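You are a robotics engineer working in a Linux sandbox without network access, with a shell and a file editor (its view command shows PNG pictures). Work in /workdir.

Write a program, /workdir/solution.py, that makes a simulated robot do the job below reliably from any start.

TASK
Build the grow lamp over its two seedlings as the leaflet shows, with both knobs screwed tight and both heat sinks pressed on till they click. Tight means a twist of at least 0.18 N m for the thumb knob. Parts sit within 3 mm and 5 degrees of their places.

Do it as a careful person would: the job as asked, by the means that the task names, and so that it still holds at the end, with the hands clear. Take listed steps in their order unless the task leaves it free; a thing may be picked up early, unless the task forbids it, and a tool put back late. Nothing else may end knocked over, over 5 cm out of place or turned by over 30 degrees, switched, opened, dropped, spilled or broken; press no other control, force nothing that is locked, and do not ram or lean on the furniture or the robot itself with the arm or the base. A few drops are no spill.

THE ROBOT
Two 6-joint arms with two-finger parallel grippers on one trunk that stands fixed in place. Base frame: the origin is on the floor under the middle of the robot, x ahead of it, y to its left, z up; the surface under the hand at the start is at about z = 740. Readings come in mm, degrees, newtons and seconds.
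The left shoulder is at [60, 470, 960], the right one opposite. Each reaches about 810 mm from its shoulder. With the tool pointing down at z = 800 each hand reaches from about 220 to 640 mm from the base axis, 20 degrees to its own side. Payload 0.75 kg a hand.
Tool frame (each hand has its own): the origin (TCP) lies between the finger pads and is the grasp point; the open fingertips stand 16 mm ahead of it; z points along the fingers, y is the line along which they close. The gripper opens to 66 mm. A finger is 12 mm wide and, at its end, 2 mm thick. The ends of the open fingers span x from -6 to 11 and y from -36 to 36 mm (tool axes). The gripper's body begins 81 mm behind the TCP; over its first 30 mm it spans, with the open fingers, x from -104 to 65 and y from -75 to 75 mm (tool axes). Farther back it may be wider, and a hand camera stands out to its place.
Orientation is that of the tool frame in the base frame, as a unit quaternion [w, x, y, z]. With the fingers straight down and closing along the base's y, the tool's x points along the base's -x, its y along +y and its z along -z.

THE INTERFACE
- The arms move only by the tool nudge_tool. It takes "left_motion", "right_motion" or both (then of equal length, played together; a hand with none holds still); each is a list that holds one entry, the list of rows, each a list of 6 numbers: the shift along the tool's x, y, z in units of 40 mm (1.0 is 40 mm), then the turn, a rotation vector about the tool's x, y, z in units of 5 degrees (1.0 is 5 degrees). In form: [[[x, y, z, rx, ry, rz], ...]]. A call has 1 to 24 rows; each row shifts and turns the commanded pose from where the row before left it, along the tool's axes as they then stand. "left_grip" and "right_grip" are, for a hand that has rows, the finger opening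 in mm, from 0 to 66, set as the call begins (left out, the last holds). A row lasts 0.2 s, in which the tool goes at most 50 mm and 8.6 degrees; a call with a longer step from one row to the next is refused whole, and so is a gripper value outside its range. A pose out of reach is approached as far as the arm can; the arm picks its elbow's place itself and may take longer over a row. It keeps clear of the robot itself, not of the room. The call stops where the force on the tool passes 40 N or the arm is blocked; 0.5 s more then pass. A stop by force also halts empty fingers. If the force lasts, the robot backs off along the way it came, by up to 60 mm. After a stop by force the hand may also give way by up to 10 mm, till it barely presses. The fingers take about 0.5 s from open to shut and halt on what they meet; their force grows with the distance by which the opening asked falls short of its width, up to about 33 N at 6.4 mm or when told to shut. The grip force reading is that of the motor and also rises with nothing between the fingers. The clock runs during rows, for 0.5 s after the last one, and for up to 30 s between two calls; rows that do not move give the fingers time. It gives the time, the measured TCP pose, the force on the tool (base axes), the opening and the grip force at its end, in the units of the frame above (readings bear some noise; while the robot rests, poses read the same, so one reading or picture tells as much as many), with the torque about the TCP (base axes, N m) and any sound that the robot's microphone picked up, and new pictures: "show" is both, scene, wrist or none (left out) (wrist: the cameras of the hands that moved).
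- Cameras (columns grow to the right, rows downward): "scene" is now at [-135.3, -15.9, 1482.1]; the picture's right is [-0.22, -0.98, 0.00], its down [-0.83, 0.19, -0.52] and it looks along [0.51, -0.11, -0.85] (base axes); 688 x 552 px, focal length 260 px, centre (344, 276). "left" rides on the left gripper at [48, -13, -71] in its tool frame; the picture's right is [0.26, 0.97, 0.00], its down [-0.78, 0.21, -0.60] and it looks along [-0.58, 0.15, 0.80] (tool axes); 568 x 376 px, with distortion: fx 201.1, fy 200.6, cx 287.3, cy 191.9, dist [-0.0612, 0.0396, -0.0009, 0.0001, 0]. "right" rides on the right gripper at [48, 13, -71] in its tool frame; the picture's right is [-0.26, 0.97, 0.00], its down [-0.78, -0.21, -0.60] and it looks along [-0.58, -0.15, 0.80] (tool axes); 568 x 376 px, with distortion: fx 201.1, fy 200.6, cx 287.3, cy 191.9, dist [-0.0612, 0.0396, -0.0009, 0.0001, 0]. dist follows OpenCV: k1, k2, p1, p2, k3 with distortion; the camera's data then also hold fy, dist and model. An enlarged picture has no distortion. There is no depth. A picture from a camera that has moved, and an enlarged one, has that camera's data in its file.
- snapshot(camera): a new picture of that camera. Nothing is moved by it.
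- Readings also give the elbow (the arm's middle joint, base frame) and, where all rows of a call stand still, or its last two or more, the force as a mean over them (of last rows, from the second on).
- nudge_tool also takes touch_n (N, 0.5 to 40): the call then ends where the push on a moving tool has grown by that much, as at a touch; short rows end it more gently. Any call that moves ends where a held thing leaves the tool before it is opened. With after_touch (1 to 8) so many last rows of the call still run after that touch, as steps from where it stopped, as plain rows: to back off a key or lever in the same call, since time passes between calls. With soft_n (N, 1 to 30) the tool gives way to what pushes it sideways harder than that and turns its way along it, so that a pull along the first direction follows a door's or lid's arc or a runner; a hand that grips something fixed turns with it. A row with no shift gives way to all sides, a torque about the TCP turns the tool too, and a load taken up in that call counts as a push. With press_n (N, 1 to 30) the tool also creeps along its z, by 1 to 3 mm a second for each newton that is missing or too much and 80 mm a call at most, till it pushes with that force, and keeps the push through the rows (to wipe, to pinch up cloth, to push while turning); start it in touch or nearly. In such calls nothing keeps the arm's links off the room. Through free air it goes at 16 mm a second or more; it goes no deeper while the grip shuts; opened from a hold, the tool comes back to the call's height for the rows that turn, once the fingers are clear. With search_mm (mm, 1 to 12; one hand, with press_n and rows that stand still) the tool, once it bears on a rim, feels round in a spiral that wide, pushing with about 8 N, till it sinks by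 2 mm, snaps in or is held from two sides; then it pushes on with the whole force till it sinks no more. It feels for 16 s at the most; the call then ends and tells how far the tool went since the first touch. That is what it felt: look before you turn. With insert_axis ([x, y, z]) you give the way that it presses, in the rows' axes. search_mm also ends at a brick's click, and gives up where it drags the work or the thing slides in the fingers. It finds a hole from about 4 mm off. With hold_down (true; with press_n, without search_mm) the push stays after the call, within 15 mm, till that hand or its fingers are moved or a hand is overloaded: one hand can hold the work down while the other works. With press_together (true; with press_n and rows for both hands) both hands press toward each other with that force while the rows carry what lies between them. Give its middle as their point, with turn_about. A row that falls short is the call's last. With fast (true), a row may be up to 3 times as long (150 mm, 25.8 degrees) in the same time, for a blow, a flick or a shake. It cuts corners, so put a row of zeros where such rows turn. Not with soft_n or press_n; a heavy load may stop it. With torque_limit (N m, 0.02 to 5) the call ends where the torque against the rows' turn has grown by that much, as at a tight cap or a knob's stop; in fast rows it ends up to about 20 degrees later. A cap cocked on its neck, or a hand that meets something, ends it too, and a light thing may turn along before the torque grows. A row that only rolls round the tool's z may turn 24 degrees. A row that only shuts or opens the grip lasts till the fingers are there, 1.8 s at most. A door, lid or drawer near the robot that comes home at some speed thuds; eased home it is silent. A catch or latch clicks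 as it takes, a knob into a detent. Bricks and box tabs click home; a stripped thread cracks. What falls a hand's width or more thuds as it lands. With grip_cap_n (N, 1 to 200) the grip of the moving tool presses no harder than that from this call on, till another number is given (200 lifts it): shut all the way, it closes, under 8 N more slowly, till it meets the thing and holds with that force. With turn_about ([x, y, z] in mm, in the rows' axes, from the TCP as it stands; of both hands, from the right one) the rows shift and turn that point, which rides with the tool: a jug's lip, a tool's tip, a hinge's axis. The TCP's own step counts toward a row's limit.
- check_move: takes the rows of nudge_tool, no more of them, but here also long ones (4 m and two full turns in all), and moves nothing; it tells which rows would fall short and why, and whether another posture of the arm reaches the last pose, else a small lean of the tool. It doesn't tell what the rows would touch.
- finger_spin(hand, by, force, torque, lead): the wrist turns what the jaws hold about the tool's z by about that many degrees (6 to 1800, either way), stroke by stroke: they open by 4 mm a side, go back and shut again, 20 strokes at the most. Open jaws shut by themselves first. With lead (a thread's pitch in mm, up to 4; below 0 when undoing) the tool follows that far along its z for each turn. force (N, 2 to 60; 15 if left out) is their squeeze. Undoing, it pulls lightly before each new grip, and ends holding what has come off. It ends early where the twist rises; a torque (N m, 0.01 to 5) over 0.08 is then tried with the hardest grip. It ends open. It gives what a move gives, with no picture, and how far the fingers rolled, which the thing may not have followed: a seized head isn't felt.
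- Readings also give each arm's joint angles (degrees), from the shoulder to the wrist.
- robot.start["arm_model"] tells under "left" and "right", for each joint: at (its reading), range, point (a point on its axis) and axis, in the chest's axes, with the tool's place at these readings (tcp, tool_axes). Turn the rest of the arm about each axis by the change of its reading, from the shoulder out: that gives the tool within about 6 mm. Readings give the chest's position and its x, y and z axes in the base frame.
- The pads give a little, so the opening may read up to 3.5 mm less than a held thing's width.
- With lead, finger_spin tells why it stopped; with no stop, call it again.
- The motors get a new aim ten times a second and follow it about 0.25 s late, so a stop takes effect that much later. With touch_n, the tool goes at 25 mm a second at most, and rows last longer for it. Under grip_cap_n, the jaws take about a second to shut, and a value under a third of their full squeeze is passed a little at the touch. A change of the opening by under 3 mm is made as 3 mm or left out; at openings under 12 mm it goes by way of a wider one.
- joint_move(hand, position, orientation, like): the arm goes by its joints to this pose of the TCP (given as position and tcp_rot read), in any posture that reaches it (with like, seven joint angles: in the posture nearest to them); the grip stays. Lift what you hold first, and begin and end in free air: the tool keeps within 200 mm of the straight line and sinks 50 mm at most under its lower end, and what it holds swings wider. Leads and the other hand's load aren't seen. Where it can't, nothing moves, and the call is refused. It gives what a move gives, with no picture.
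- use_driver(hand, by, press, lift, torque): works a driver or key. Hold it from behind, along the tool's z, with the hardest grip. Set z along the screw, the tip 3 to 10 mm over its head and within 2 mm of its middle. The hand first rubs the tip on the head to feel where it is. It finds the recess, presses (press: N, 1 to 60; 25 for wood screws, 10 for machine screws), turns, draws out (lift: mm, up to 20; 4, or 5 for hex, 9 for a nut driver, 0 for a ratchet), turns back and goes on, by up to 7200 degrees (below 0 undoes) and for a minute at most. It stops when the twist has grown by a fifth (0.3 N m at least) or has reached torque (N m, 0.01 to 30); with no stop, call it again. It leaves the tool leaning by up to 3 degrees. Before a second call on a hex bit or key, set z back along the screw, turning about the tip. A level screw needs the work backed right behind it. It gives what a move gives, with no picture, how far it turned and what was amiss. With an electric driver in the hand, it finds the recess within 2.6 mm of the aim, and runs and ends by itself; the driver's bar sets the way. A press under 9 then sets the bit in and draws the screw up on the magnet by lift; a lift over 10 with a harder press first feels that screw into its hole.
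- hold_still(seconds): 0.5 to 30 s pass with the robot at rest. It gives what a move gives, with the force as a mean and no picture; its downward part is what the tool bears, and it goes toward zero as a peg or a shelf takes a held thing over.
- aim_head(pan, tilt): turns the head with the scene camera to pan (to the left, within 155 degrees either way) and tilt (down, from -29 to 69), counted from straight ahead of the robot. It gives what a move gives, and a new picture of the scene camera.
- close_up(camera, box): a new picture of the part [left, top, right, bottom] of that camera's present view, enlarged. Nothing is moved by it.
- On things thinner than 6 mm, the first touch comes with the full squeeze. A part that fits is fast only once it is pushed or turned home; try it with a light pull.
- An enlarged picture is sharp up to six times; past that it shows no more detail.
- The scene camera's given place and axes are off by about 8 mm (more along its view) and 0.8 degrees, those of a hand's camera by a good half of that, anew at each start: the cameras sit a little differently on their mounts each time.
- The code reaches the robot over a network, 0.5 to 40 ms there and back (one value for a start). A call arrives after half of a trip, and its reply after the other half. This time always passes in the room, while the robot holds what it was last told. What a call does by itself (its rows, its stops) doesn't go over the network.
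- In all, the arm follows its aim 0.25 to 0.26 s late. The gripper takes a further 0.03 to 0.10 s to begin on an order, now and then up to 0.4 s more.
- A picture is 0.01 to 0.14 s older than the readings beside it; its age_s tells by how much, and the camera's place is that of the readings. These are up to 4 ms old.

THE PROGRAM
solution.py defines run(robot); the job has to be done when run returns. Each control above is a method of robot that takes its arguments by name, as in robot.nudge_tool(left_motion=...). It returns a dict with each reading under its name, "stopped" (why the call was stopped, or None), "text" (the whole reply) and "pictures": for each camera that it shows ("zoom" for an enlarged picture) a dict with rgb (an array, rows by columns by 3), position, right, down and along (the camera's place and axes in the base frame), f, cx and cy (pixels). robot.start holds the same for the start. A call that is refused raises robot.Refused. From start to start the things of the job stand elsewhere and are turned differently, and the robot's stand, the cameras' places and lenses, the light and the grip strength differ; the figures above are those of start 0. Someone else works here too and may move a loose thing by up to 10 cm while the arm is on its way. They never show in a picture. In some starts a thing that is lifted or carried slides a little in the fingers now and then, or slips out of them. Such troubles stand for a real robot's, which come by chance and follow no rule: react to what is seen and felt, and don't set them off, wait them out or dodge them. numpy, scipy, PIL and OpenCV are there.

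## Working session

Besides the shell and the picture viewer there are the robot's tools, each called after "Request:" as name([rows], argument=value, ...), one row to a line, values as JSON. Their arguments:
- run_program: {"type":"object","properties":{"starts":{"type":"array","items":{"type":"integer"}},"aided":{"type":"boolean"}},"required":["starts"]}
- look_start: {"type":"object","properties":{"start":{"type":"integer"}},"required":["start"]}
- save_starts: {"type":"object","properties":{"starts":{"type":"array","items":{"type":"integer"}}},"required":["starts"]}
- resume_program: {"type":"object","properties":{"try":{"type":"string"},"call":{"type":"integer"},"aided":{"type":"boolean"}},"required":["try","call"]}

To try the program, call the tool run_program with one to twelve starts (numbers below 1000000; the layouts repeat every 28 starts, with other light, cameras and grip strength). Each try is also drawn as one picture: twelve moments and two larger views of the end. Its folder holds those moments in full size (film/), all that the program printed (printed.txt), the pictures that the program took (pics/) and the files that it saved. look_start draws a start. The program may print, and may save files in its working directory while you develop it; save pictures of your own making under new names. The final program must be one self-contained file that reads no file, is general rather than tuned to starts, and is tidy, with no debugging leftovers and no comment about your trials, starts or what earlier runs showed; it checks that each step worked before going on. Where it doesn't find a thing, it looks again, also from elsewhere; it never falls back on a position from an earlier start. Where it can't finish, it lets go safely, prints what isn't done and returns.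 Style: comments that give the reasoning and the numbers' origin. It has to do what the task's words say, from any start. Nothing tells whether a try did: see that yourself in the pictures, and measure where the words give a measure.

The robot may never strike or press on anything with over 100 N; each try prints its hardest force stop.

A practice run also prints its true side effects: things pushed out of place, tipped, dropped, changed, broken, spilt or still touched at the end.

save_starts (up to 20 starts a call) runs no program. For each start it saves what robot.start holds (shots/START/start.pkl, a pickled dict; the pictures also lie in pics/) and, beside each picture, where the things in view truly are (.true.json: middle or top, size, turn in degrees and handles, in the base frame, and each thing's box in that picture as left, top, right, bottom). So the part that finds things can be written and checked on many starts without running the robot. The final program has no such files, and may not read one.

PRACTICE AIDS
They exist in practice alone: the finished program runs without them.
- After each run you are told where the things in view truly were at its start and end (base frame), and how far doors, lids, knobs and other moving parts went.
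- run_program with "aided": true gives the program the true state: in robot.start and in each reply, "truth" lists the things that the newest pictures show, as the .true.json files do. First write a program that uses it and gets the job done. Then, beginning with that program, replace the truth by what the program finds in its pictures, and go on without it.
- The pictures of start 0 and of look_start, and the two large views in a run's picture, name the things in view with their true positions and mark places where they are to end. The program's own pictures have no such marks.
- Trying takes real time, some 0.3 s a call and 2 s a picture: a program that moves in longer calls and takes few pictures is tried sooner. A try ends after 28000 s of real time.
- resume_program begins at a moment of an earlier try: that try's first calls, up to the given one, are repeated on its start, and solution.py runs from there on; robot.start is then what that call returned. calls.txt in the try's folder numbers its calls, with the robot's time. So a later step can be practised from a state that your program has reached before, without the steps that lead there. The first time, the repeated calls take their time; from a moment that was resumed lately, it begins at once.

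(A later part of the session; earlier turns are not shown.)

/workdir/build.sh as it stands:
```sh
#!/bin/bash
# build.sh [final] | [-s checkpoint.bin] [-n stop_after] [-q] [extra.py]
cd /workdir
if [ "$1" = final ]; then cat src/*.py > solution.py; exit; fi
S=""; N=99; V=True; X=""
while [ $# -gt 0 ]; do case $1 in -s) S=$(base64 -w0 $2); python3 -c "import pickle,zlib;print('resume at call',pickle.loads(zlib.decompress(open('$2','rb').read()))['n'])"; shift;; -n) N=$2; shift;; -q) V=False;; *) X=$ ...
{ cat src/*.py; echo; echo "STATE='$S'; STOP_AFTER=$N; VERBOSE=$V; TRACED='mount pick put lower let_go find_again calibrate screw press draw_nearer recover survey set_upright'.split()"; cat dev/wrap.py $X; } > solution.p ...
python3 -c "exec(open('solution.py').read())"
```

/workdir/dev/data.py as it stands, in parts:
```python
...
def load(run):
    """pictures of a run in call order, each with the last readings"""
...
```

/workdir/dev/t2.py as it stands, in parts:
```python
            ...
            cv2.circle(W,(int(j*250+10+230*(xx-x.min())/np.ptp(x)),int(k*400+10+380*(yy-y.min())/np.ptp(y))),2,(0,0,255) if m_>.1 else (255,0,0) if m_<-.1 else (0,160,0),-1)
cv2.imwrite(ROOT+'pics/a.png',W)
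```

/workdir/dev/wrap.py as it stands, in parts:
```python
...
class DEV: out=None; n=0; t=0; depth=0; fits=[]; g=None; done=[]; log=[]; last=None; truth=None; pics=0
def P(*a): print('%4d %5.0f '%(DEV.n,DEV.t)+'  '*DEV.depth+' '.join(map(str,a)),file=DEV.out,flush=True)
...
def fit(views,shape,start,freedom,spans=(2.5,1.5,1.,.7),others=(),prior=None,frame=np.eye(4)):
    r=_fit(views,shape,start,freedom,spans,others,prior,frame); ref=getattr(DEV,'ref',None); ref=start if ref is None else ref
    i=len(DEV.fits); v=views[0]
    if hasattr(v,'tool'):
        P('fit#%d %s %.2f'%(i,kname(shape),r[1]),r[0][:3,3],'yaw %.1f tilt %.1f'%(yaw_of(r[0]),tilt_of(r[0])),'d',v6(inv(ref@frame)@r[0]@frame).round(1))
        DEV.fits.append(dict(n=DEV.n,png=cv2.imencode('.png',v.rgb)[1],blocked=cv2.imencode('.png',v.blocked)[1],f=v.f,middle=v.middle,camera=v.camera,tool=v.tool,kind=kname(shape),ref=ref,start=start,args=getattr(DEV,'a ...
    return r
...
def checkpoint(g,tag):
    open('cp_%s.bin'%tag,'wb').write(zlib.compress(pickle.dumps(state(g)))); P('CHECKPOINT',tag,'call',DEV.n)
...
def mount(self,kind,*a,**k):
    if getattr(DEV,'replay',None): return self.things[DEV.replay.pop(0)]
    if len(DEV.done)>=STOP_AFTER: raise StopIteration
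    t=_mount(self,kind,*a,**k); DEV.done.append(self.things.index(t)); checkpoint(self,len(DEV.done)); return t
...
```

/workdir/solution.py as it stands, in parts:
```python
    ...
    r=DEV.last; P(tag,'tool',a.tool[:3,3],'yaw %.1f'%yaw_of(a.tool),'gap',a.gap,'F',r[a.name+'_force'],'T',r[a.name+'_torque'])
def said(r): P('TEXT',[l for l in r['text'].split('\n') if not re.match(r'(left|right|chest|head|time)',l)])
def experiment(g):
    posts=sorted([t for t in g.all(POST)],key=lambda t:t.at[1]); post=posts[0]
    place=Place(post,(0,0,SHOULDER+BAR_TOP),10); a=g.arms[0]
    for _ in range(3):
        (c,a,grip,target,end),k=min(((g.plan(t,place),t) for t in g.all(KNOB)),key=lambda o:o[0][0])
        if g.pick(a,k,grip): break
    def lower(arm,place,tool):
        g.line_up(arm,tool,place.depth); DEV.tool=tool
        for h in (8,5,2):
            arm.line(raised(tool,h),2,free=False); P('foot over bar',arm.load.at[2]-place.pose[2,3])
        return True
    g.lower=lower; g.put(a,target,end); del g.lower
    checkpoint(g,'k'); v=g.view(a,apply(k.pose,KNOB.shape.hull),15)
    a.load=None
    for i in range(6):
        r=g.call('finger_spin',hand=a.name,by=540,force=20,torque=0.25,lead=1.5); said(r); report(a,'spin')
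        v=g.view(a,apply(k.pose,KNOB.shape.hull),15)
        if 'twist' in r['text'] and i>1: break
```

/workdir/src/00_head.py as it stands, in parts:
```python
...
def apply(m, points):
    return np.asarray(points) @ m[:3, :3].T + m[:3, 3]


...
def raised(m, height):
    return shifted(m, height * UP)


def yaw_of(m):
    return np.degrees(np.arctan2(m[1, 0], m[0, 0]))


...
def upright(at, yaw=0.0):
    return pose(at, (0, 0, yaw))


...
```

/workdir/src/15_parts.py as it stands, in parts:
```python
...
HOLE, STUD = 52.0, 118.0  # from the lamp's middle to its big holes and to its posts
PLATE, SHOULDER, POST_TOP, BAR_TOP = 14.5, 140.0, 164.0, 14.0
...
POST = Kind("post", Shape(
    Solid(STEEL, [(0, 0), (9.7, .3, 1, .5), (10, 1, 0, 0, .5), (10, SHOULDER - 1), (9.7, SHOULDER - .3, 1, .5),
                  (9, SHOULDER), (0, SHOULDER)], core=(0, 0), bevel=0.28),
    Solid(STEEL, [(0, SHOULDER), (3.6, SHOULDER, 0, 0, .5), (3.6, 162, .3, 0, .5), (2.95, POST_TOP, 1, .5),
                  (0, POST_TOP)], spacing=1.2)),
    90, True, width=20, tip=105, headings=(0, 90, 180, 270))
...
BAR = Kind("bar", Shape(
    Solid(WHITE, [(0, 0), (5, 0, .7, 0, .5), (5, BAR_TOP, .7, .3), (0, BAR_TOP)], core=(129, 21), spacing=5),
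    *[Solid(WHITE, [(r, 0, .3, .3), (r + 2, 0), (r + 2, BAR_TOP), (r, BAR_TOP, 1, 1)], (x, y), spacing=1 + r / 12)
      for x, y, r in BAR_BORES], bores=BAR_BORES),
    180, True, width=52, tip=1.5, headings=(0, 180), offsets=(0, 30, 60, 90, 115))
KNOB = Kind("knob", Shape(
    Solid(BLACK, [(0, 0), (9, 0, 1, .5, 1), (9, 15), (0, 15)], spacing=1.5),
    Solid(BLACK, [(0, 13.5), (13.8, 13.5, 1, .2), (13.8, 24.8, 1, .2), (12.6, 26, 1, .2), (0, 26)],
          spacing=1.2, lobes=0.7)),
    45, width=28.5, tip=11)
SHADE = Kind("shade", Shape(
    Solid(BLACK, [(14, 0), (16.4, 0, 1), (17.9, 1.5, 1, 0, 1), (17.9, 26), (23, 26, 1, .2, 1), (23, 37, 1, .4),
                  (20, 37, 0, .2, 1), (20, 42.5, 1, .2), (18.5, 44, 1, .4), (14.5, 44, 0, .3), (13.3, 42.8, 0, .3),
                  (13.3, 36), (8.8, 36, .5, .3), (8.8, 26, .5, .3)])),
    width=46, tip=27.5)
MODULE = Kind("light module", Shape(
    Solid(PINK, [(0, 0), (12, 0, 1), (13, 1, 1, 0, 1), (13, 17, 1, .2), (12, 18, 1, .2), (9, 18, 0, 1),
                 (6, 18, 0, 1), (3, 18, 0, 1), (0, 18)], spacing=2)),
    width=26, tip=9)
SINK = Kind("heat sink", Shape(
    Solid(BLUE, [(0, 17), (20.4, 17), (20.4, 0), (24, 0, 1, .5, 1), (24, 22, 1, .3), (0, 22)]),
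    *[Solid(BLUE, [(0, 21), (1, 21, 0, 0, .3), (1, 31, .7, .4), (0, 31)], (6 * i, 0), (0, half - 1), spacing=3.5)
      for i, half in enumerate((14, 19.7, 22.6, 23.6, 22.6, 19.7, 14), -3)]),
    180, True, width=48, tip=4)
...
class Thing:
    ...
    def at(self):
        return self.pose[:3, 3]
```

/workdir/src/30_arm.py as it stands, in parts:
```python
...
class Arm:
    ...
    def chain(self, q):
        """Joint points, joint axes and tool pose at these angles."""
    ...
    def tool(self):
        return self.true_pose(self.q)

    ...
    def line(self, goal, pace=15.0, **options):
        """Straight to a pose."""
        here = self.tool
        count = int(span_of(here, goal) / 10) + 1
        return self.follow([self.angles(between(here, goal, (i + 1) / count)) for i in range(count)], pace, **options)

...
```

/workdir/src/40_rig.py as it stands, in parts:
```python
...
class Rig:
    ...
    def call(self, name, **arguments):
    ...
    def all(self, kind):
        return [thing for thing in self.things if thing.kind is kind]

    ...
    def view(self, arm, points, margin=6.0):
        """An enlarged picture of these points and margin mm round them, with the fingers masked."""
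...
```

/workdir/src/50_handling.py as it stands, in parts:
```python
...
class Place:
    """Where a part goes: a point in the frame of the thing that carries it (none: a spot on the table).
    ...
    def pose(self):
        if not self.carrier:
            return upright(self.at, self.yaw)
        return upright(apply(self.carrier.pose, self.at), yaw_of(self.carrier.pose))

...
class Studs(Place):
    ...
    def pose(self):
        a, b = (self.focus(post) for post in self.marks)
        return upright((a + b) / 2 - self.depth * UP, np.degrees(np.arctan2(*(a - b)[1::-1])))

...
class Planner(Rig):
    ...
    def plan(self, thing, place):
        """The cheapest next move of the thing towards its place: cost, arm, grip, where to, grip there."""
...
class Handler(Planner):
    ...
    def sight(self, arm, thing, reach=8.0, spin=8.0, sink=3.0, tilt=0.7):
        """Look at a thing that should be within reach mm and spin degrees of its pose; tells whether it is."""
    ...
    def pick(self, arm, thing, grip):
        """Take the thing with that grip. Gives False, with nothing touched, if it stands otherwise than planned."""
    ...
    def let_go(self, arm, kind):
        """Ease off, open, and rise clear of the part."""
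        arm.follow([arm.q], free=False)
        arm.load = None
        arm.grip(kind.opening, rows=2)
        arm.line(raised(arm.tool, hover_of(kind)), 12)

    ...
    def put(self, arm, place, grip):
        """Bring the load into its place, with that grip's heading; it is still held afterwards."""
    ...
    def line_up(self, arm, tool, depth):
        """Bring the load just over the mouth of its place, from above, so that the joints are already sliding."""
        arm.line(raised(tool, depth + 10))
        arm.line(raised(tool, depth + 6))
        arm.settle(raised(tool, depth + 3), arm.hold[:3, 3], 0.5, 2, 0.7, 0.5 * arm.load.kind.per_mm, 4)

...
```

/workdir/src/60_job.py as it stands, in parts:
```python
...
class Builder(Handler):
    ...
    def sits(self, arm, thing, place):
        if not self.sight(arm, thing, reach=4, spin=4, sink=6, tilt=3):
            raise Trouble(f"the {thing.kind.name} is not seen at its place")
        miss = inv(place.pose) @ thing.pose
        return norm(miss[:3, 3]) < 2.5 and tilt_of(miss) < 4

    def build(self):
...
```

View /workdir/runs/014_start0/film.png

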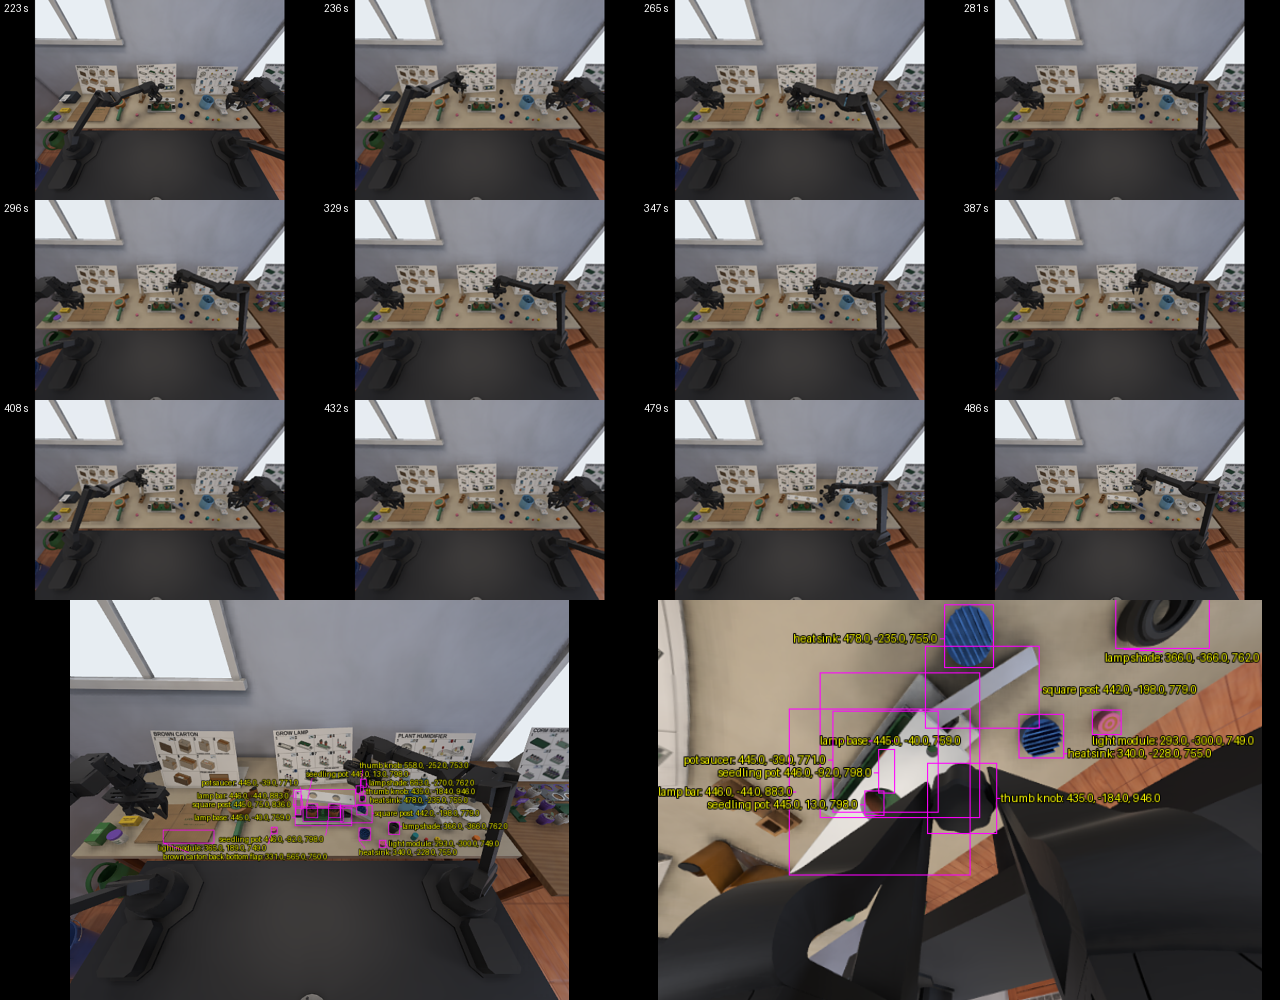

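```bash
cd /workdir && python3 - <<'E'
import cv2,glob,numpy as np
F=sorted(glob.glob('runs/014_start0/film/*.png'))[3:12]; T=[]
for f in F:
    im=cv2.imread(f); h,w=im.shape[:2]; c=im[int(h*.42):int(h*.62),int(w*.4):int(w*.7)]; c=cv2.resize(c,(480,256),interpolation=cv2.INTER_CUBIC); cv2.putText(c,f[-8:-4],(5,20),0,.7,(0,0,255),2); T.append(c)
cv2.imwrite('pics/a.png',np.vstack([np.hstack(T[i:i+3]) for i in(0,3,6)]))
E
```

```text
(no output)
```

View /workdir/pics/a.png

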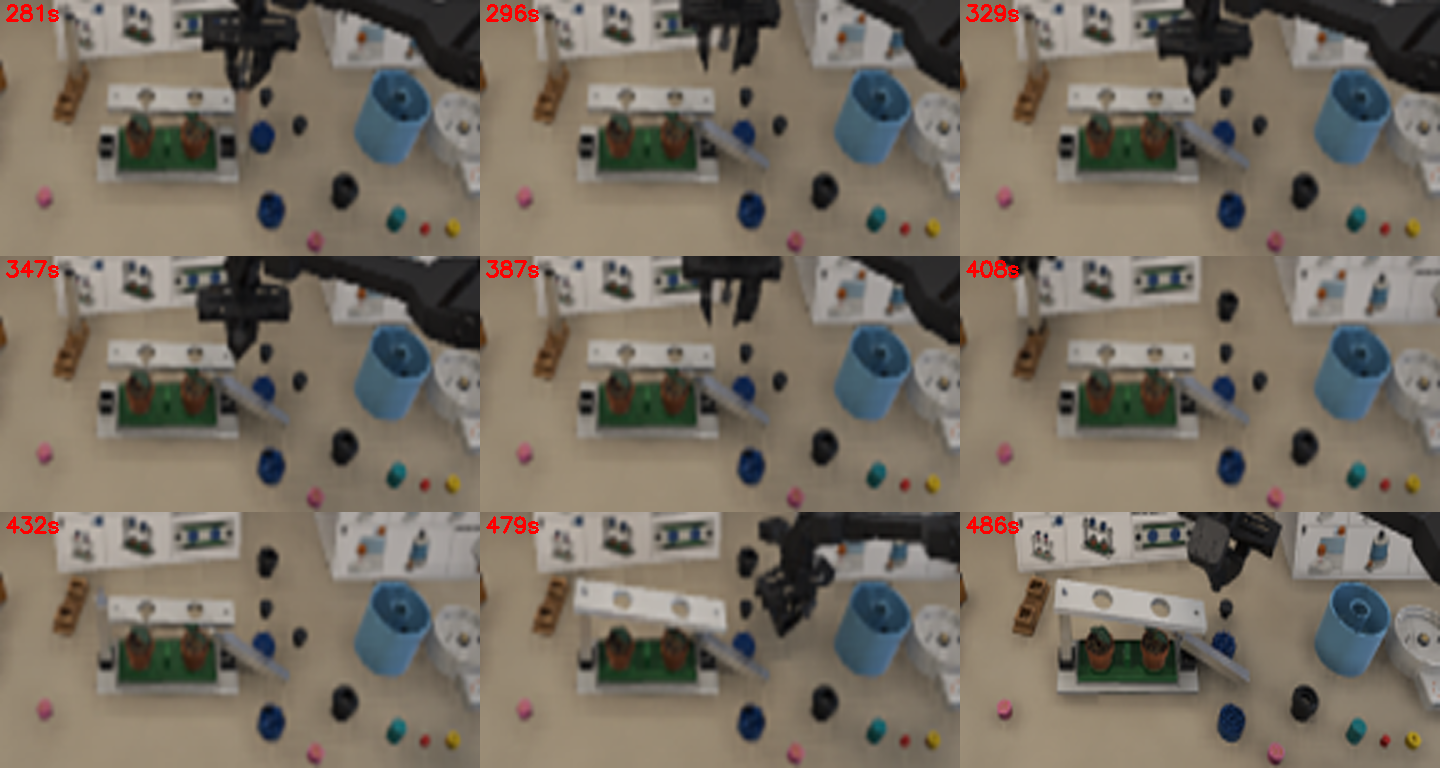

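```bash
cd /workdir
cat > dev/x_knob.py <<'E'
def report(a,tag):
    r=DEV.last; P(tag,'tool',a.tool[:3,3],'yaw %.1f'%yaw_of(a.tool),'gap',a.gap,'F',r[a.name+'_force'],'T',r[a.name+'_torque'])
def said(r): P('TEXT',[l for l in r['text'].split('\n') if not re.match(r'(left|right|chest|head|time)',l)])
def fetch(g,kind,place):
    for _ in range(5):
        (c,a,grip,target,end),k=min(((g.plan(t,place),t) for t in g.all(kind) if not t.fitted),key=lambda o:o[0][0])
        if not g.pick(a,k,grip): continue
        if target is place: return a,k,end
        g.put(a,target,end); g.let_go(a,kind); g.sits(a,k,target)
def experiment(g):
    g.build(); bar=g.all(BAR)[0]
    posts=sorted([t for t in g.all(POST)],key=lambda t:t.at[1]); post=posts[0]
    place=Place(post,(0,0,SHOULDER+BAR_TOP),10)
    a,k,end=fetch(g,KNOB,place)
    def lower(arm,place,tool):
        g.line_up(arm,tool,place.depth); DEV.tool=tool
        for h in (8,5,2):
            arm.line(raised(tool,h),2,free=False); P('foot over bar',arm.load.at[2]-place.pose[2,3])
        return True
    g.lower=lower; g.put(a,place,end); del g.lower
    checkpoint(g,'k'); v=g.view(a,apply(k.pose,KNOB.shape.hull),15)
    a.load=None
    for i in range(6):
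        r=g.call('finger_spin',hand=a.name,by=540,force=20,torque=0.25,lead=1.5); said(r); report(a,'spin')
        v=g.view(a,apply(k.pose,KNOB.shape.hull),15)
        if i>1 and a.tool[2,3]>z-.5: break
        z=a.tool[2,3]
    a.aim=a.chain(a.q+a.bias)[2]; g.let_go(a,KNOB); k.pose=place.pose; k.fitted=True; g.sight(a,k,4,90,6)
    shades=[g.mount(SHADE,Place(bar,(s*HOLE,0,-12),26)) for s in (1,-1)]
    for s in shades: g.mount(MODULE,Place(s,(0,0,36),8))
    s=shades[0]; s.pose=upright(s.at,yaw_of(bar.pose)); place=Place(s,(0,0,37),7)
    a,k,end=fetch(g,SINK,place)
    def lower(arm,place,tool):
        g.line_up(arm,tool,place.depth); DEV.tool=tool; checkpoint(g,'s')
        for h in (5,2,-1,-4,-8,-12,-16,-20,-24):
            stop=arm.line(raised(tool,h),2,free=False); P('foot over seat',arm.load.at[2]-place.pose[2,3]); said(DEV.last)
            if stop or 'click' in DEV.last['text']: break
        return True
    g.lower=lower; g.put(a,place,end); del g.lower
    g.let_go(a,SINK); g.sits(a,k,place)
E
./build.sh dev/x_knob.py
```

```text
(no output)
```

Request:
run_program(starts=[0], aided=true)

```text
start 0: the program ran to its end; ended at 766 s after 410 calls; force stops 0; side effects: gl sink1 is still touched; gl post1 does not stay where it was left; gl post0 does not stay where it was left; picture: runs/015_start0/film.png
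truly, at the start (base frame, mm): lamp base middle [445.0, -40.0, 759.0], turned -90.0 degrees; pot saucer middle [315.0, -71.0, 757.0], turned -102.0 degrees; lamp bar middle [556.0, -50.0, 747.0], turned -91.0 degrees; square post middle [537.0, 171.0, 832.0], turned -104.0 degrees; seedling pot middle [309.0, 104.0, 780.0], turned 62.0 degrees; lamp shade middle [663.0, -270.0, 762.0], turned -71.0 degrees; light module middle [365.0, 189.0, 749.0], turned 5.0 degrees; square post middle [601.0, 154.0, 832.0], turned -104.0 degrees; seedling pot middle [457.0, 178.0, 780.0], turned -167.0 degrees; lamp shade middle [366.0, -366.0, 762.0], turned 135.0 degrees; light module middle [293.0, -300.0, 749.0], turned 141.0 degrees; thumb knob middle [497.0, -312.0, 753.0], turned 81.0 degrees; heat sink middle [475.0, -232.0, 755.0], turned -110.0 degrees; thumb knob middle [558.0, -252.0, 753.0], turned 113.0 degrees; heat sink middle [340.0, -228.0, 755.0], turned 150.0 degrees; post holder middle [569.0, 163.0, 754.0], turned -104.0 degrees
truly, at the end (base frame, mm): lamp base middle [441.0, -40.0, 766.0], turned -90.0 degrees; pot saucer middle [439.0, -40.0, 777.0], turned -90.0 degrees; lamp bar middle [412.0, -36.0, 905.0], turned -90.0 degrees; square post middle [426.0, -156.0, 842.0], turned 180.0 degrees; seedling pot middle [436.0, -91.0, 804.0], turned 46.0 degrees; lamp shade middle [411.0, 16.0, 908.0], turned -31.0 degrees; light module middle [406.0, 16.0, 932.0], turned -1.0 degrees; square post middle [426.0, 80.0, 842.0], turned 180.0 degrees; seedling pot middle [435.0, 12.0, 804.0], turned -148.0 degrees; lamp shade middle [410.0, -88.0, 908.0], turned 174.0 degrees; light module middle [404.0, -88.0, 933.0], turned -139.0 degrees; thumb knob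 middle [497.0, -312.0, 753.0], turned 81.0 degrees; heat sink middle [475.0, -232.0, 755.0], turned -110.0 degrees; thumb knob middle [407.0, -153.0, 929.0], turned 57.0 degrees; heat sink middle [443.0, -86.0, 944.0], turned 88.0 degrees; brown carton right bottom flap middle [335.0, 530.0, 744.0], turned to -0.0 degrees (shut 90.0, open 0.0)
truly, parts that move: brown carton right bottom flap turns from 90 (shut) to 0 (open) degrees: -0 at the start, -0 to -0 on the way, -0 at the end
FAILED AttributeError("Can't get local object 'experiment.<locals>.lower'")
```

```bash
cd /workdir; f=$(ls -d runs/* | tail -1)/out.txt; sed '/CHECKPOINT 6/,$d' $f | grep -E "base \[|right|left|sits|stir|False|TROUB|END|!!" | cut -c1-150;  sed -n '/CHECKPOINT 6/,$p' $f | cut -c1-330
```

```text
  35    74 base [448.2  -41.49 740.    -0.    -0.   -90.28]
  35    74 right [-0.98  0.08 -0.22  1.61  0.27 -0.17] [ 3.87  1.92  2.47 -0.01  0.59 -0.01]
  35    74 left [-0.18  0.39 -0.41  0.4  -0.45 -2.67] [-3.96  1.25 -2.4  -0.1   0.26  0.07]
  61   113   sits R saucer[447 -43 756] place[449 -41 755] -> False
  86   137   sits R saucer[449 -41 755] place[448 -41 755] -> True
 110   168   sits R pot[448 -93 757] place[450 -93 756] -> True
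 131   203       stir 0.8 err [-0.43 -0.75  2.33] [-0.34  0.01 -0.1 ] F [-10.3, 12.9, 1.0]
 135   207   sits L pot[448  11 757] place[450  11 756] -> False
 158   233   sits L pot[448  11 757] place[448  10 757] -> True
 160   237   -> False
 180   266   sits L post[320  -2 743] spot[320   0 740] -> False
 206   304   sits R post[ 447 -160  754] place[ 447 -160  755] -> True
 233   343   sits L post[448  76 755] place[448  77 755] -> True
 260   378   sits R bar[449 -41 894] place[449 -42 894] -> True
 260   378 CHECKPOINT 6 call 260
 260   378 plan knob[ 497 -312  740] place[ 448 -160  908] -> (2.09,R,(300,0,0),place[ 448 -160  908],(330,0,0))
 260   378 plan knob[ 558 -252  740] place[ 448 -160  908] -> (2.09,R,(270,0,0),place[ 448 -160  908],(330,0,0))
 260   378 pick R knob[ 558 -252  740] (270,0,0)
 262   384   fit#79 knob 0.86 [ 560.03 -254.82  740.41] yaw 135.6 tilt 0.2 d [-3.4 -0.8  0.4  0.2 -0.1 22.6]
 263   386   line z788.4 err [-0.52  2.16  0.63] [ 0.33 -0.02  0.15] F [-10.6, -4.2, 2.4] 48.6
 264   386   settle 1 err [-0.26  0.96 -1.28] [0.07 0.31 0.13]
 265   388   line z771.4 err [-0.26 -0.69 -0.4 ] [-0.22  0.46 -0.09] F [-5.1, -1.2, 3.5] 48.6
 268   390   settle 3 err [ 0.4  -0.33  0.39] [ 0.23 -0.08 -0.14]
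 269   392   grip (0, 200, 4) 27.6 33.2
 270   393   line z797.7 err [-1.98 -0.83 -3.56] [-0.14  0.36  0.09] F [-1.1, -0.1, -5.3] 27.6
 270   393 put R place[ 448 -160  908] (330,0,0)
 273   400   fit#80 knob 0.77 [ 435.95 -183.32  931.84] yaw -84.9 tilt 0.4 d [ 0.4 -0.3 -0.4 -0.2  0.1 13.4]
 274   400   fit#81 post 0.66 [ 447.37 -159.41  754.75] yaw 179.3 tilt 0.3 d [ 0.4  0.4  0.4 -0.1  0.1 -0. ]
 275   402   line z956.5 err [-0.88 -1.08  2.13] [-0.04  0.07  0.27] F [-10.8, -8.7, -3.9] 27.3
 276   403   line z952.5 err [ 0.35 -0.02  1.12] [ 0.12 -0.13 -0.13] F [1.7, 0.8, 4.7] 27.3
 277   404   settle 1 err [ 0.08 -0.17 -0.57] [-0.2   0.23  0.21]
 278   405   line z944.5 err [ 0.5  -0.19  0.12] [-0.18 -0.02 -0.28] F [11.1, 9.4, 1.2] 27.3
 278   405   foot over bar 8.115829430515419
 279   406   line z941.5 err [-0.05 -0.5   2.12] [-0.01 -0.12 -0.31] F [10.7, 9.3, 4.7] 27.3
 279   406   foot over bar 7.119001789098547
 280   407   line z938.5 err [0.94 0.43 5.01] [ 0.26 -0.45 -0.19] F [-0.9, -0.4, 13.3] 27.3
 280   407   foot over bar 7.014747629331623
 280   407 CHECKPOINT k call 280
 282   439 !! finger_spin the arm has no room for the strokes []
 282   439 TEXT ['fingers rolled: 265.0', 'strokes: 5', 'stopped: the arm has no room for the strokes']
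 282   439 spin tool [ 448.3  -160.17  950.82] yaw 68.0 gap 27.6 F [9.1, 7.8, 5.8] T [-0.11, 0.29, 0.01]
 284   483 TEXT ['fingers rolled: 540.0', 'strokes: 4']
 284   483 spin tool [ 448.5  -159.28  951.49] yaw 69.2 gap 64.5 F [-5.2, -5.8, -0.1] T [-0.16, 0.06, 0.04]
 286   555 TEXT ['fingers rolled: 102.0', 'strokes: 4']
 286   555 spin tool [ 449.45 -161.36  948.09] yaw 51.6 gap 66.0 F [0.3, 1.2, 2.2] T [-0.09, -0.02, 0.04]
 288   589 !! finger_spin the arm has no room for the strokes []
 288   589 TEXT ['fingers rolled: 3.0', 'strokes: 3', 'stopped: the arm has no room for the strokes']
 288   589 spin tool [ 446.96 -161.3   948.16] yaw 53.6 gap 27.8 F [0.9, -0.3, 0.9] T [-0.01, -0.09, 0.04]
 289   589 let_go R knob
 291   592   grip (48.5,) 48.6 0.0
 292   593   line z975.1 err [-0.69 -0.31 -5.29] [-0.34  0.38 -0.46] F [-0.4, 0.1, -5.5] 48.6
 293   593 fit#82 knob 0.86 [ 447.37 -159.65  912.59] yaw 167.7 tilt 0.2 d [  0.3  -0.4   3.8  -0.2   0.2 -11.6]
 293   593 mount shade place[448 -93 882]
 293   593   plan shade[ 663 -270  740] place[448 -93 882] -> (2.67,R,(90,15,0),place[448 -93 882],(150,15,0))
 293   593   plan shade[ 366 -366  740] place[448 -93 882] -> (0.12,R,(240,0,0),place[448 -93 882],(135,0,0))
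 293   593   pick R shade[ 366 -366  740] (240,0,0)
 296   601     fit#83 shade 0.74 [ 367.23 -366.53  739.93] yaw 135.0 tilt 0.4 d [-1.2 -0.5 -0.1  0.3 -0.2 -0. ]
 297   602     line z805.9 err [-1.54  1.88  0.72] [0.27 0.07 0.2 ] F [-1.1, 0.0, 4.7] 65.5
 298   603     settle 1 err [-0.24  0.52  1.01] [ 0.2  -0.15  0.11]
 299   604     line z787.4 err [1.15 0.49 0.38] [ 0.18 -0.13  0.04] F [1.8, 1.9, 4.7] 65.5
 300   605     settle 1 err [0.56 0.45 0.26] [0.1  0.13 0.04]
 301   607     grip (0, 200, 4) 44.2 32.9
 302   608     line z813.2 err [-1.95 -0.63 -3.39] [-0.23  0.76  0.1 ] F [-0.1, 0.8, -7.6] 44.2
 302   608   put R place[448 -93 882] (135,0,0)
 304   613     fit#84 shade 0.79 [ 486.2  -132.29  944.22] yaw 163.9 tilt 0.6 d [ 0.4 -0.3  0.  -0.4 -0.  -0. ]
 305   613     fit#85 bar 0.70 [448.8  -41.71 893.94] yaw -90.5 tilt 0.2 d [ 1.  -0.1  0.   0.   0.1 -0.1]
 305   613     lower R place[448 -94 882] [448.9 -93.4 925.1]
 306   615       line z961.1 err [-0.11 -0.18 -7.57] [-0.28  0.53 -0.17] F [15.9, 14.5, 3.4] 44.2
 307   616       line z957.1 err [ 0.51 -0.8  -3.89] [-0.41  0.34  0.03] F [5.5, 4.7, -2.6] 44.2
 311   619       settle 4 err [-0.1   0.88 -0.41] [-0.05 -0.02  0.01]
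 312   620       line z945.1 err [0.29 0.68 1.99] [ 0.33 -0.41  0.03] F [13.0, 13.4, 3.4] 44.2
 313   622       line z936.1 err [ 0.22 -0.02  2.81] [ 0.43 -0.26  0.  ] F [1.1, 2.3, 3.7] 44.2
 314   624       line z924.1 err [ 1.05 -0.49  4.28] [ 0.24 -0.44  0.05] F [2.1, 2.0, 3.8] 44.2
 314   624   let_go R shade
 316   625     grip (66.0,) 66.0 0.1
 317   627     line z955.4 err [-0.37 -0.22  0.19] [-0.01  0.03  0.14] F [-0.6, -0.7, -6.0] 66.0
 318   627     fit#86 shade 0.77 [449.46 -94.02 882.06] yaw 164.5 tilt 0.2 d [-0.1 -0.2 -2.   0.4 -0.5  0. ]
 318   627   sits R shade[449 -94 882] place[448 -94 882] -> True
 318   627 CHECKPOINT 7 call 318
 318   627 mount shade place[449  10 882]
 318   627   plan shade[ 663 -270  740] place[449  10 882] -> (2.85,R,(90,20,0),place[449  10 882],(150,20,0))
 318   627   pick R shade[ 663 -270  740] (90,20,0)
 320   632     fit#87 shade 0.78 [ 664.55 -274.    739.95] yaw -71.0 tilt 0.4 d [ 4.3  0.2 -0.1 -0.4 -0.   0. ]
 321   633     line z807.0 err [-0.87  0.27 -0.26] [-0.55 -0.03  0.32] F [-15.0, -5.0, 1.6] 66.0
 321   633     settle 0 err [-0.87  0.27  1.74] [-0.55 -0.03  0.32]
 322   634     line z788.5 err [-0.28  1.24  0.58] [ 0.23 -0.11 -0.21] F [3.2, 1.8, 2.7] 66.0
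 324   636     settle 2 err [0.53 0.59 0.56] [ 0.27 -0.32 -0.62]
 325   637     grip (0, 200, 4) 44.7 32.6
 326   639     line z814.7 err [-3.18 -0.96 -7.11] [-0.25  0.73  0.11] F [-1.3, 0.5, -7.0] 44.7
 326   639   put R place[449  10 882] (150,20,0)
 328   644     fit#88 shade 0.82 [421.06  58.   927.79] yaw -30.1 tilt 0.4 d [ 0.  -0.3  0.2 -0.6  0.2  0. ]
 329   644     fit#89 bar 0.79 [449.7  -41.81 894.22] yaw -90.6 tilt 0.2 d [ 0.1  1.   0.4  0.1  0.1 -0.1]
 329   644     lower R place[450  10 882] [449.    7.9 926.9]
 330   647       line z962.9 err [ 0.03  0.28 -2.47] [-0.01 -0.22 -0.19] F [13.6, 16.9, 2.0] 44.7
 331   647       line z958.9 err [-0.23 -0.52 -2.36] [-0.    0.01 -0.21] F [4.9, 5.8, 4.0] 44.7
 335   650       settle 4 err [ 1.63 -0.46  3.03] [-0.15 -0.25 -0.01]
 336   652       line z946.9 err [0.95 3.83 5.85] [ 1.05 -0.25  0.19] F [12.3, 15.7, 3.8] 44.7
 337   657       stir 0.8 err [1.89 1.37 6.1 ] [ 0.68 -0.29 -0.21] F [3.9, 4.1, -1.6]
 338   662       stir 1.5 err [3.07 2.09 5.7 ] [ 0.74 -0.64 -0.14] F [13.3, 14.7, 4.1]
 339   667       stir 2.3 err [2.04 1.09 0.28] [ 0.33 -0.1  -0.08] F [14.3, 16.7, 1.4]
 340   668       line z937.9 err [1.93 1.23 2.98] [ 0.38 -0.28  0.15] F [12.0, 15.8, 1.2] 44.7
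 341   670       line z925.9 err [1.68 0.85 2.58] [ 0.46 -0.35 -0.01] F [3.2, 3.4, 3.2] 44.7
 341   670   let_go R shade
 343   672     grip (66.0,) 65.8 0.0
 344   674     line z956.9 err [ 1.12  0.72 -0.01] [ 0.27 -0.25 -0.19] F [0.7, -0.9, -6.1] 65.8
 345   674     fit#90 shade 0.81 [450.24  11.41 882.39] yaw -30.5 tilt 0.1 d [-1.7 -1.3 -1.6 -0.8  0.2 -0. ]
 345   674   sits R shade[450  11 882] place[450  10 882] -> True
 345   674 CHECKPOINT 8 call 345
 345   674 mount light module place[450 -94 918]
 345   674   plan light module[365 189 740] place[450 -94 918] -> (6.55,L,(180,35,0),place[450 -94 918],(135,35,0))
 345   674   plan light module[ 293 -300  740] place[450 -94 918] -> (0.09,R,(255,0,0),place[450 -94 918],(240,0,0))
 345   674   pick R light module[ 293 -300  740] (255,0,0)
 347   679     fit#91 light module 0.95 [ 294.52 -299.6   740.39] yaw 141.0 tilt 0.6 d [-0.9 -1.3  0.4  0.5 -0.3 -0. ]
 348   680     line z780.4 err [-0.06  1.92  2.08] [ 0.42 -0.09  0.4 ] F [1.4, 1.8, 3.1] 45.8
 349   681     settle 1 err [0.34 0.88 0.19] [0.28 0.07 0.35]
 350   682     line z769.4 err [0.25 0.67 0.95] [ 0.33 -0.    0.36] F [1.9, 1.6, 4.6] 45.8
 351   683     settle 1 err [-0.23  0.14  0.34] [0.19 0.17 0.41]
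 352   685     grip (0, 200, 4) 24.4 33.1
 353   686     line z795.6 err [-1.73 -1.85 -2.91] [-0.67  0.83  0.01] F [-1.8, -1.0, -7.1] 24.4
 353   686   put R place[450 -94 918] (240,0,0)
 355   690     fit#92 light module 0.95 [ 468.59 -117.17  954.01] yaw 148.4 tilt 1.5 d [ 0.6 -0.4 -0.2 -0.1 -0.3  0. ]
 356   690     fit#93 shade 0.78 [449.28 -93.33 882.4 ] yaw 164.5 tilt 0.1 d [ 0.4 -0.6  0.3 -0.   0.  -0. ]
 356   690     lower R place[449 -93 918] [449.7 -93.4 943.9]
 357   692       line z961.9 err [ 0.55 -1.43 -2.45] [-0.13  0.51 -0.21] F [13.8, 14.0, 2.5] 24.4
 358   694       line z957.9 err [-0.13 -0.98 -1.02] [-0.27 -0.17  0.12] F [11.3, 10.1, 0.5] 24.4
 362   697       settle 4 err [-0.33  0.11  1.04] [-0.07  0.31  0.01]
 363   698       line z945.9 err [ 0.01 -0.64  0.81] [-0.17 -0.   -0.05] F [13.8, 13.9, 1.7] 24.2
 364   699       line z942.9 err [-0.63 -0.44  2.13] [-0.04  0.15 -0.07] F [4.9, 4.4, 3.4] 24.2
 364   699   let_go R light module
 366   701     grip (46,) 46.3 0.0
 367   703     line z966.0 err [-1.45 -0.71 -2.47] [-0.16  0.43 -0.  ] F [-10.2, -10.9, -4.9] 46.3
 368   703     fit#94 light module 0.95 [449.15 -93.67 919.81] yaw 149.1 tilt 1.3 d [-0.3 -0.3  0.3  0.9 -0.7  0. ]
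 368   703   sits R light module[449 -94 920] place[449 -93 918] -> True
 368   703 CHECKPOINT 9 call 368
 368   703 mount light module place[450  11 918]
 368   703   plan light module[365 189 740] place[450  11 918] -> (2.72,L,(315,15,0),place[450  11 918],(345,15,0))
 368   703   pick L light module[365 189 740] (315,15,0)
 371   712     fit#95 light module 0.95 [367.15 187.8  740.45] yaw 5.0 tilt 0.7 d [ 2.  -1.4  0.5  0.3  0.6  0. ]
 372   713     line z781.5 err [-0.44 -2.76 -0.03] [-0.32 -0.14 -0.17] F [-4.2, 3.2, 3.0] 46.0
 373   714     settle 1 err [-0.56 -0.47  0.35] [0.12 0.18 0.31]
 374   715     line z770.5 err [ 0.01  0.89 -0.5 ] [ 0.41  0.04 -0.18] F [1.0, -1.2, 3.0] 46.0
 377   718     settle 3 err [0.83 0.02 0.21] [-0.06 -0.09  0.21]
 378   719     grip (0, 200, 4) 24.4 32.7
 379   721     line z796.6 err [-1.47  1.17 -3.82] [0.46 0.6  0.13] F [-2.1, 0.5, -6.2] 24.4
 379   721   put L place[450  11 918] (345,15,0)
 381   725     fit#96 light module 0.96 [467.98  28.91 953.19] yaw -0.5 tilt 1.4 d [ 0.7  1.3 -0.2  0.2 -0.3  0. ]
 382   725     fit#97 shade 0.76 [449.63  11.72 882.08] yaw -30.5 tilt 0.1 d [-0.7 -0.  -0.3 -0.   0.   0. ]
 382   725     lower L place[450  12 918] [449.5  13.5 944.4]
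 383   727       line z962.4 err [ 1.12 -0.39 -3.43] [ 0.69 -0.18 -0.19] F [12.5, -15.1, 3.0] 24.4
 384   728       line z958.4 err [-0.76 -0.06 -1.46] [-0.06  0.08  0.07] F [12.9, -15.3, 2.4] 24.4
 386   729       settle 2 err [-0.02 -0.34 -1.66] [-0.01  0.25 -0.3 ]
 387   730       line z946.4 err [0.9  0.02 1.05] [-0.14 -0.21  0.07] F [12.2, -14.3, 3.1] 24.4
 388   731       line z943.4 err [ 0.88 -1.12  2.17] [-0.44 -0.41  0.07] F [1.2, -0.7, 7.4] 24.4
 388   731   let_go L light module
 390   733     grip (46,) 46.5 0.1
 391   734     line z966.4 err [ 0.07  0.01 -2.1 ] [-0.03  0.11  0.17] F [-9.2, 11.0, -4.2] 46.5
 392   734     fit#98 light module 0.93 [450.67  11.13 919.55] yaw -0.6 tilt 0.9 d [-0.2  1.   0.2  0.9  1.3  0. ]
 392   734   sits L light module[451  11 920] place[450  12 918] -> True
 392   734 CHECKPOINT 10 call 392
 392   734 plan heat sink[ 475 -232  740] place[449 -93 919] -> (9.77,R,(285,25,0),place[449 -93 919],(105,25,0))
 392   734 plan heat sink[ 340 -228  740] place[449 -93 919] -> (2.61,R,(300,0,0),place[449 -93 919],(120,0,0))
 392   734 pick R heat sink[ 340 -228  740] (300,0,0)
 395   744   fit#99 heat sink 0.90 [ 342.56 -228.18  739.44] yaw 149.9 tilt 0.2 d [-2.3 -1.1 -0.6 -0.2 -0.1 -0.1]
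 396   747   line z792.4 err [-0.93  2.86  0.27] [ 0.28 -0.4   0.04] F [1.6, 2.3, 4.3] 66.0
 397   748   settle 1 err [-0.85 -0.5  -1.53] [-0.01  0.22 -0.15]
 398   750   line z763.4 err [-0.04 -0.51  0.3 ] [-0.07  0.31 -0.32] F [0.8, -0.3, 3.9] 66.0
 399   751   settle 1 err [0.65 0.62 0.51] [ 0.23  0.03 -0.04]
 400   752   grip (0, 200, 4) 46.0 33.1
 401   754   line z789.6 err [-2.7  -1.85 -4.11] [-0.52  0.87  0.09] F [-1.9, -0.3, -6.3] 46.0
 401   754 put R place[449 -93 919] (120,0,0)
 403   758   fit#100 heat sink 0.95 [ 495.16 -128.35  944.26] yaw 88.9 tilt 0.8 d [ 0.4 -0.2  0.4 -0.3 -0.2 -0.1]
 404   758   fit#101 shade 0.86 [449.3  -93.78 882.34] yaw -90.6 tilt 0.1 d [ 0.5  0.1 -0.1 -0.1  0.   0. ]
 405   761   line z956.1 err [ 11.52 -11.66  -2.49] [-0.67 -0.45 -1.47] F [17.9, 8.6, 6.8] 46.0
 406   762   line z952.1 err [ 4.53 -4.54  2.37] [ 0.16 -0.3  -0.35] F [17.3, 8.3, 6.7] 46.0
 410   766   settle 4 err [-5.13  5.39 -1.87] [0.29 0.2  0.4 ]
 410   766 END Traceback (most recent call last):
  File "solution.py", line 1379, in run
    DEV.g=g; experiment(g)
             ~~~~~~~~~~^^^
  File "solution.py", line 1434, in experiment
    g.lower=lower; g.put(a,place,end); del g.lower
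                   ~~~~~^^^^^^^^^^^^^
  File "solution.py", line 1297, in w
    try: r=f(self,*a,**k)
           ~^^^^^^^^^^^^^
  File "solution.py", line 1185, in put
    if self.lower(arm, place, seated()):
       ~~~~~~~~~~^^^^^^^^^^^^^^^^^^^^^^
  File "solution.py", line 1429, in lower
    g.line_up(arm,tool,place.depth); DEV.tool=tool; checkpoint(g,'s')
                                                    ~~~~~~~~~~^^^^^^^
  File "solution.py", line 1356, in checkpoint
    open('cp_%s.bin'%tag,'wb').write(zlib.compress(pickle.dumps(state(g)))); P('CHECKPOINT',tag,'call',DEV.n)
                                                   ~~~~~~~~~~~~^^^^^^^^^^
AttributeError: Can't get local object 'experiment.<locals>.lower'

 410   766 cpu 42
```

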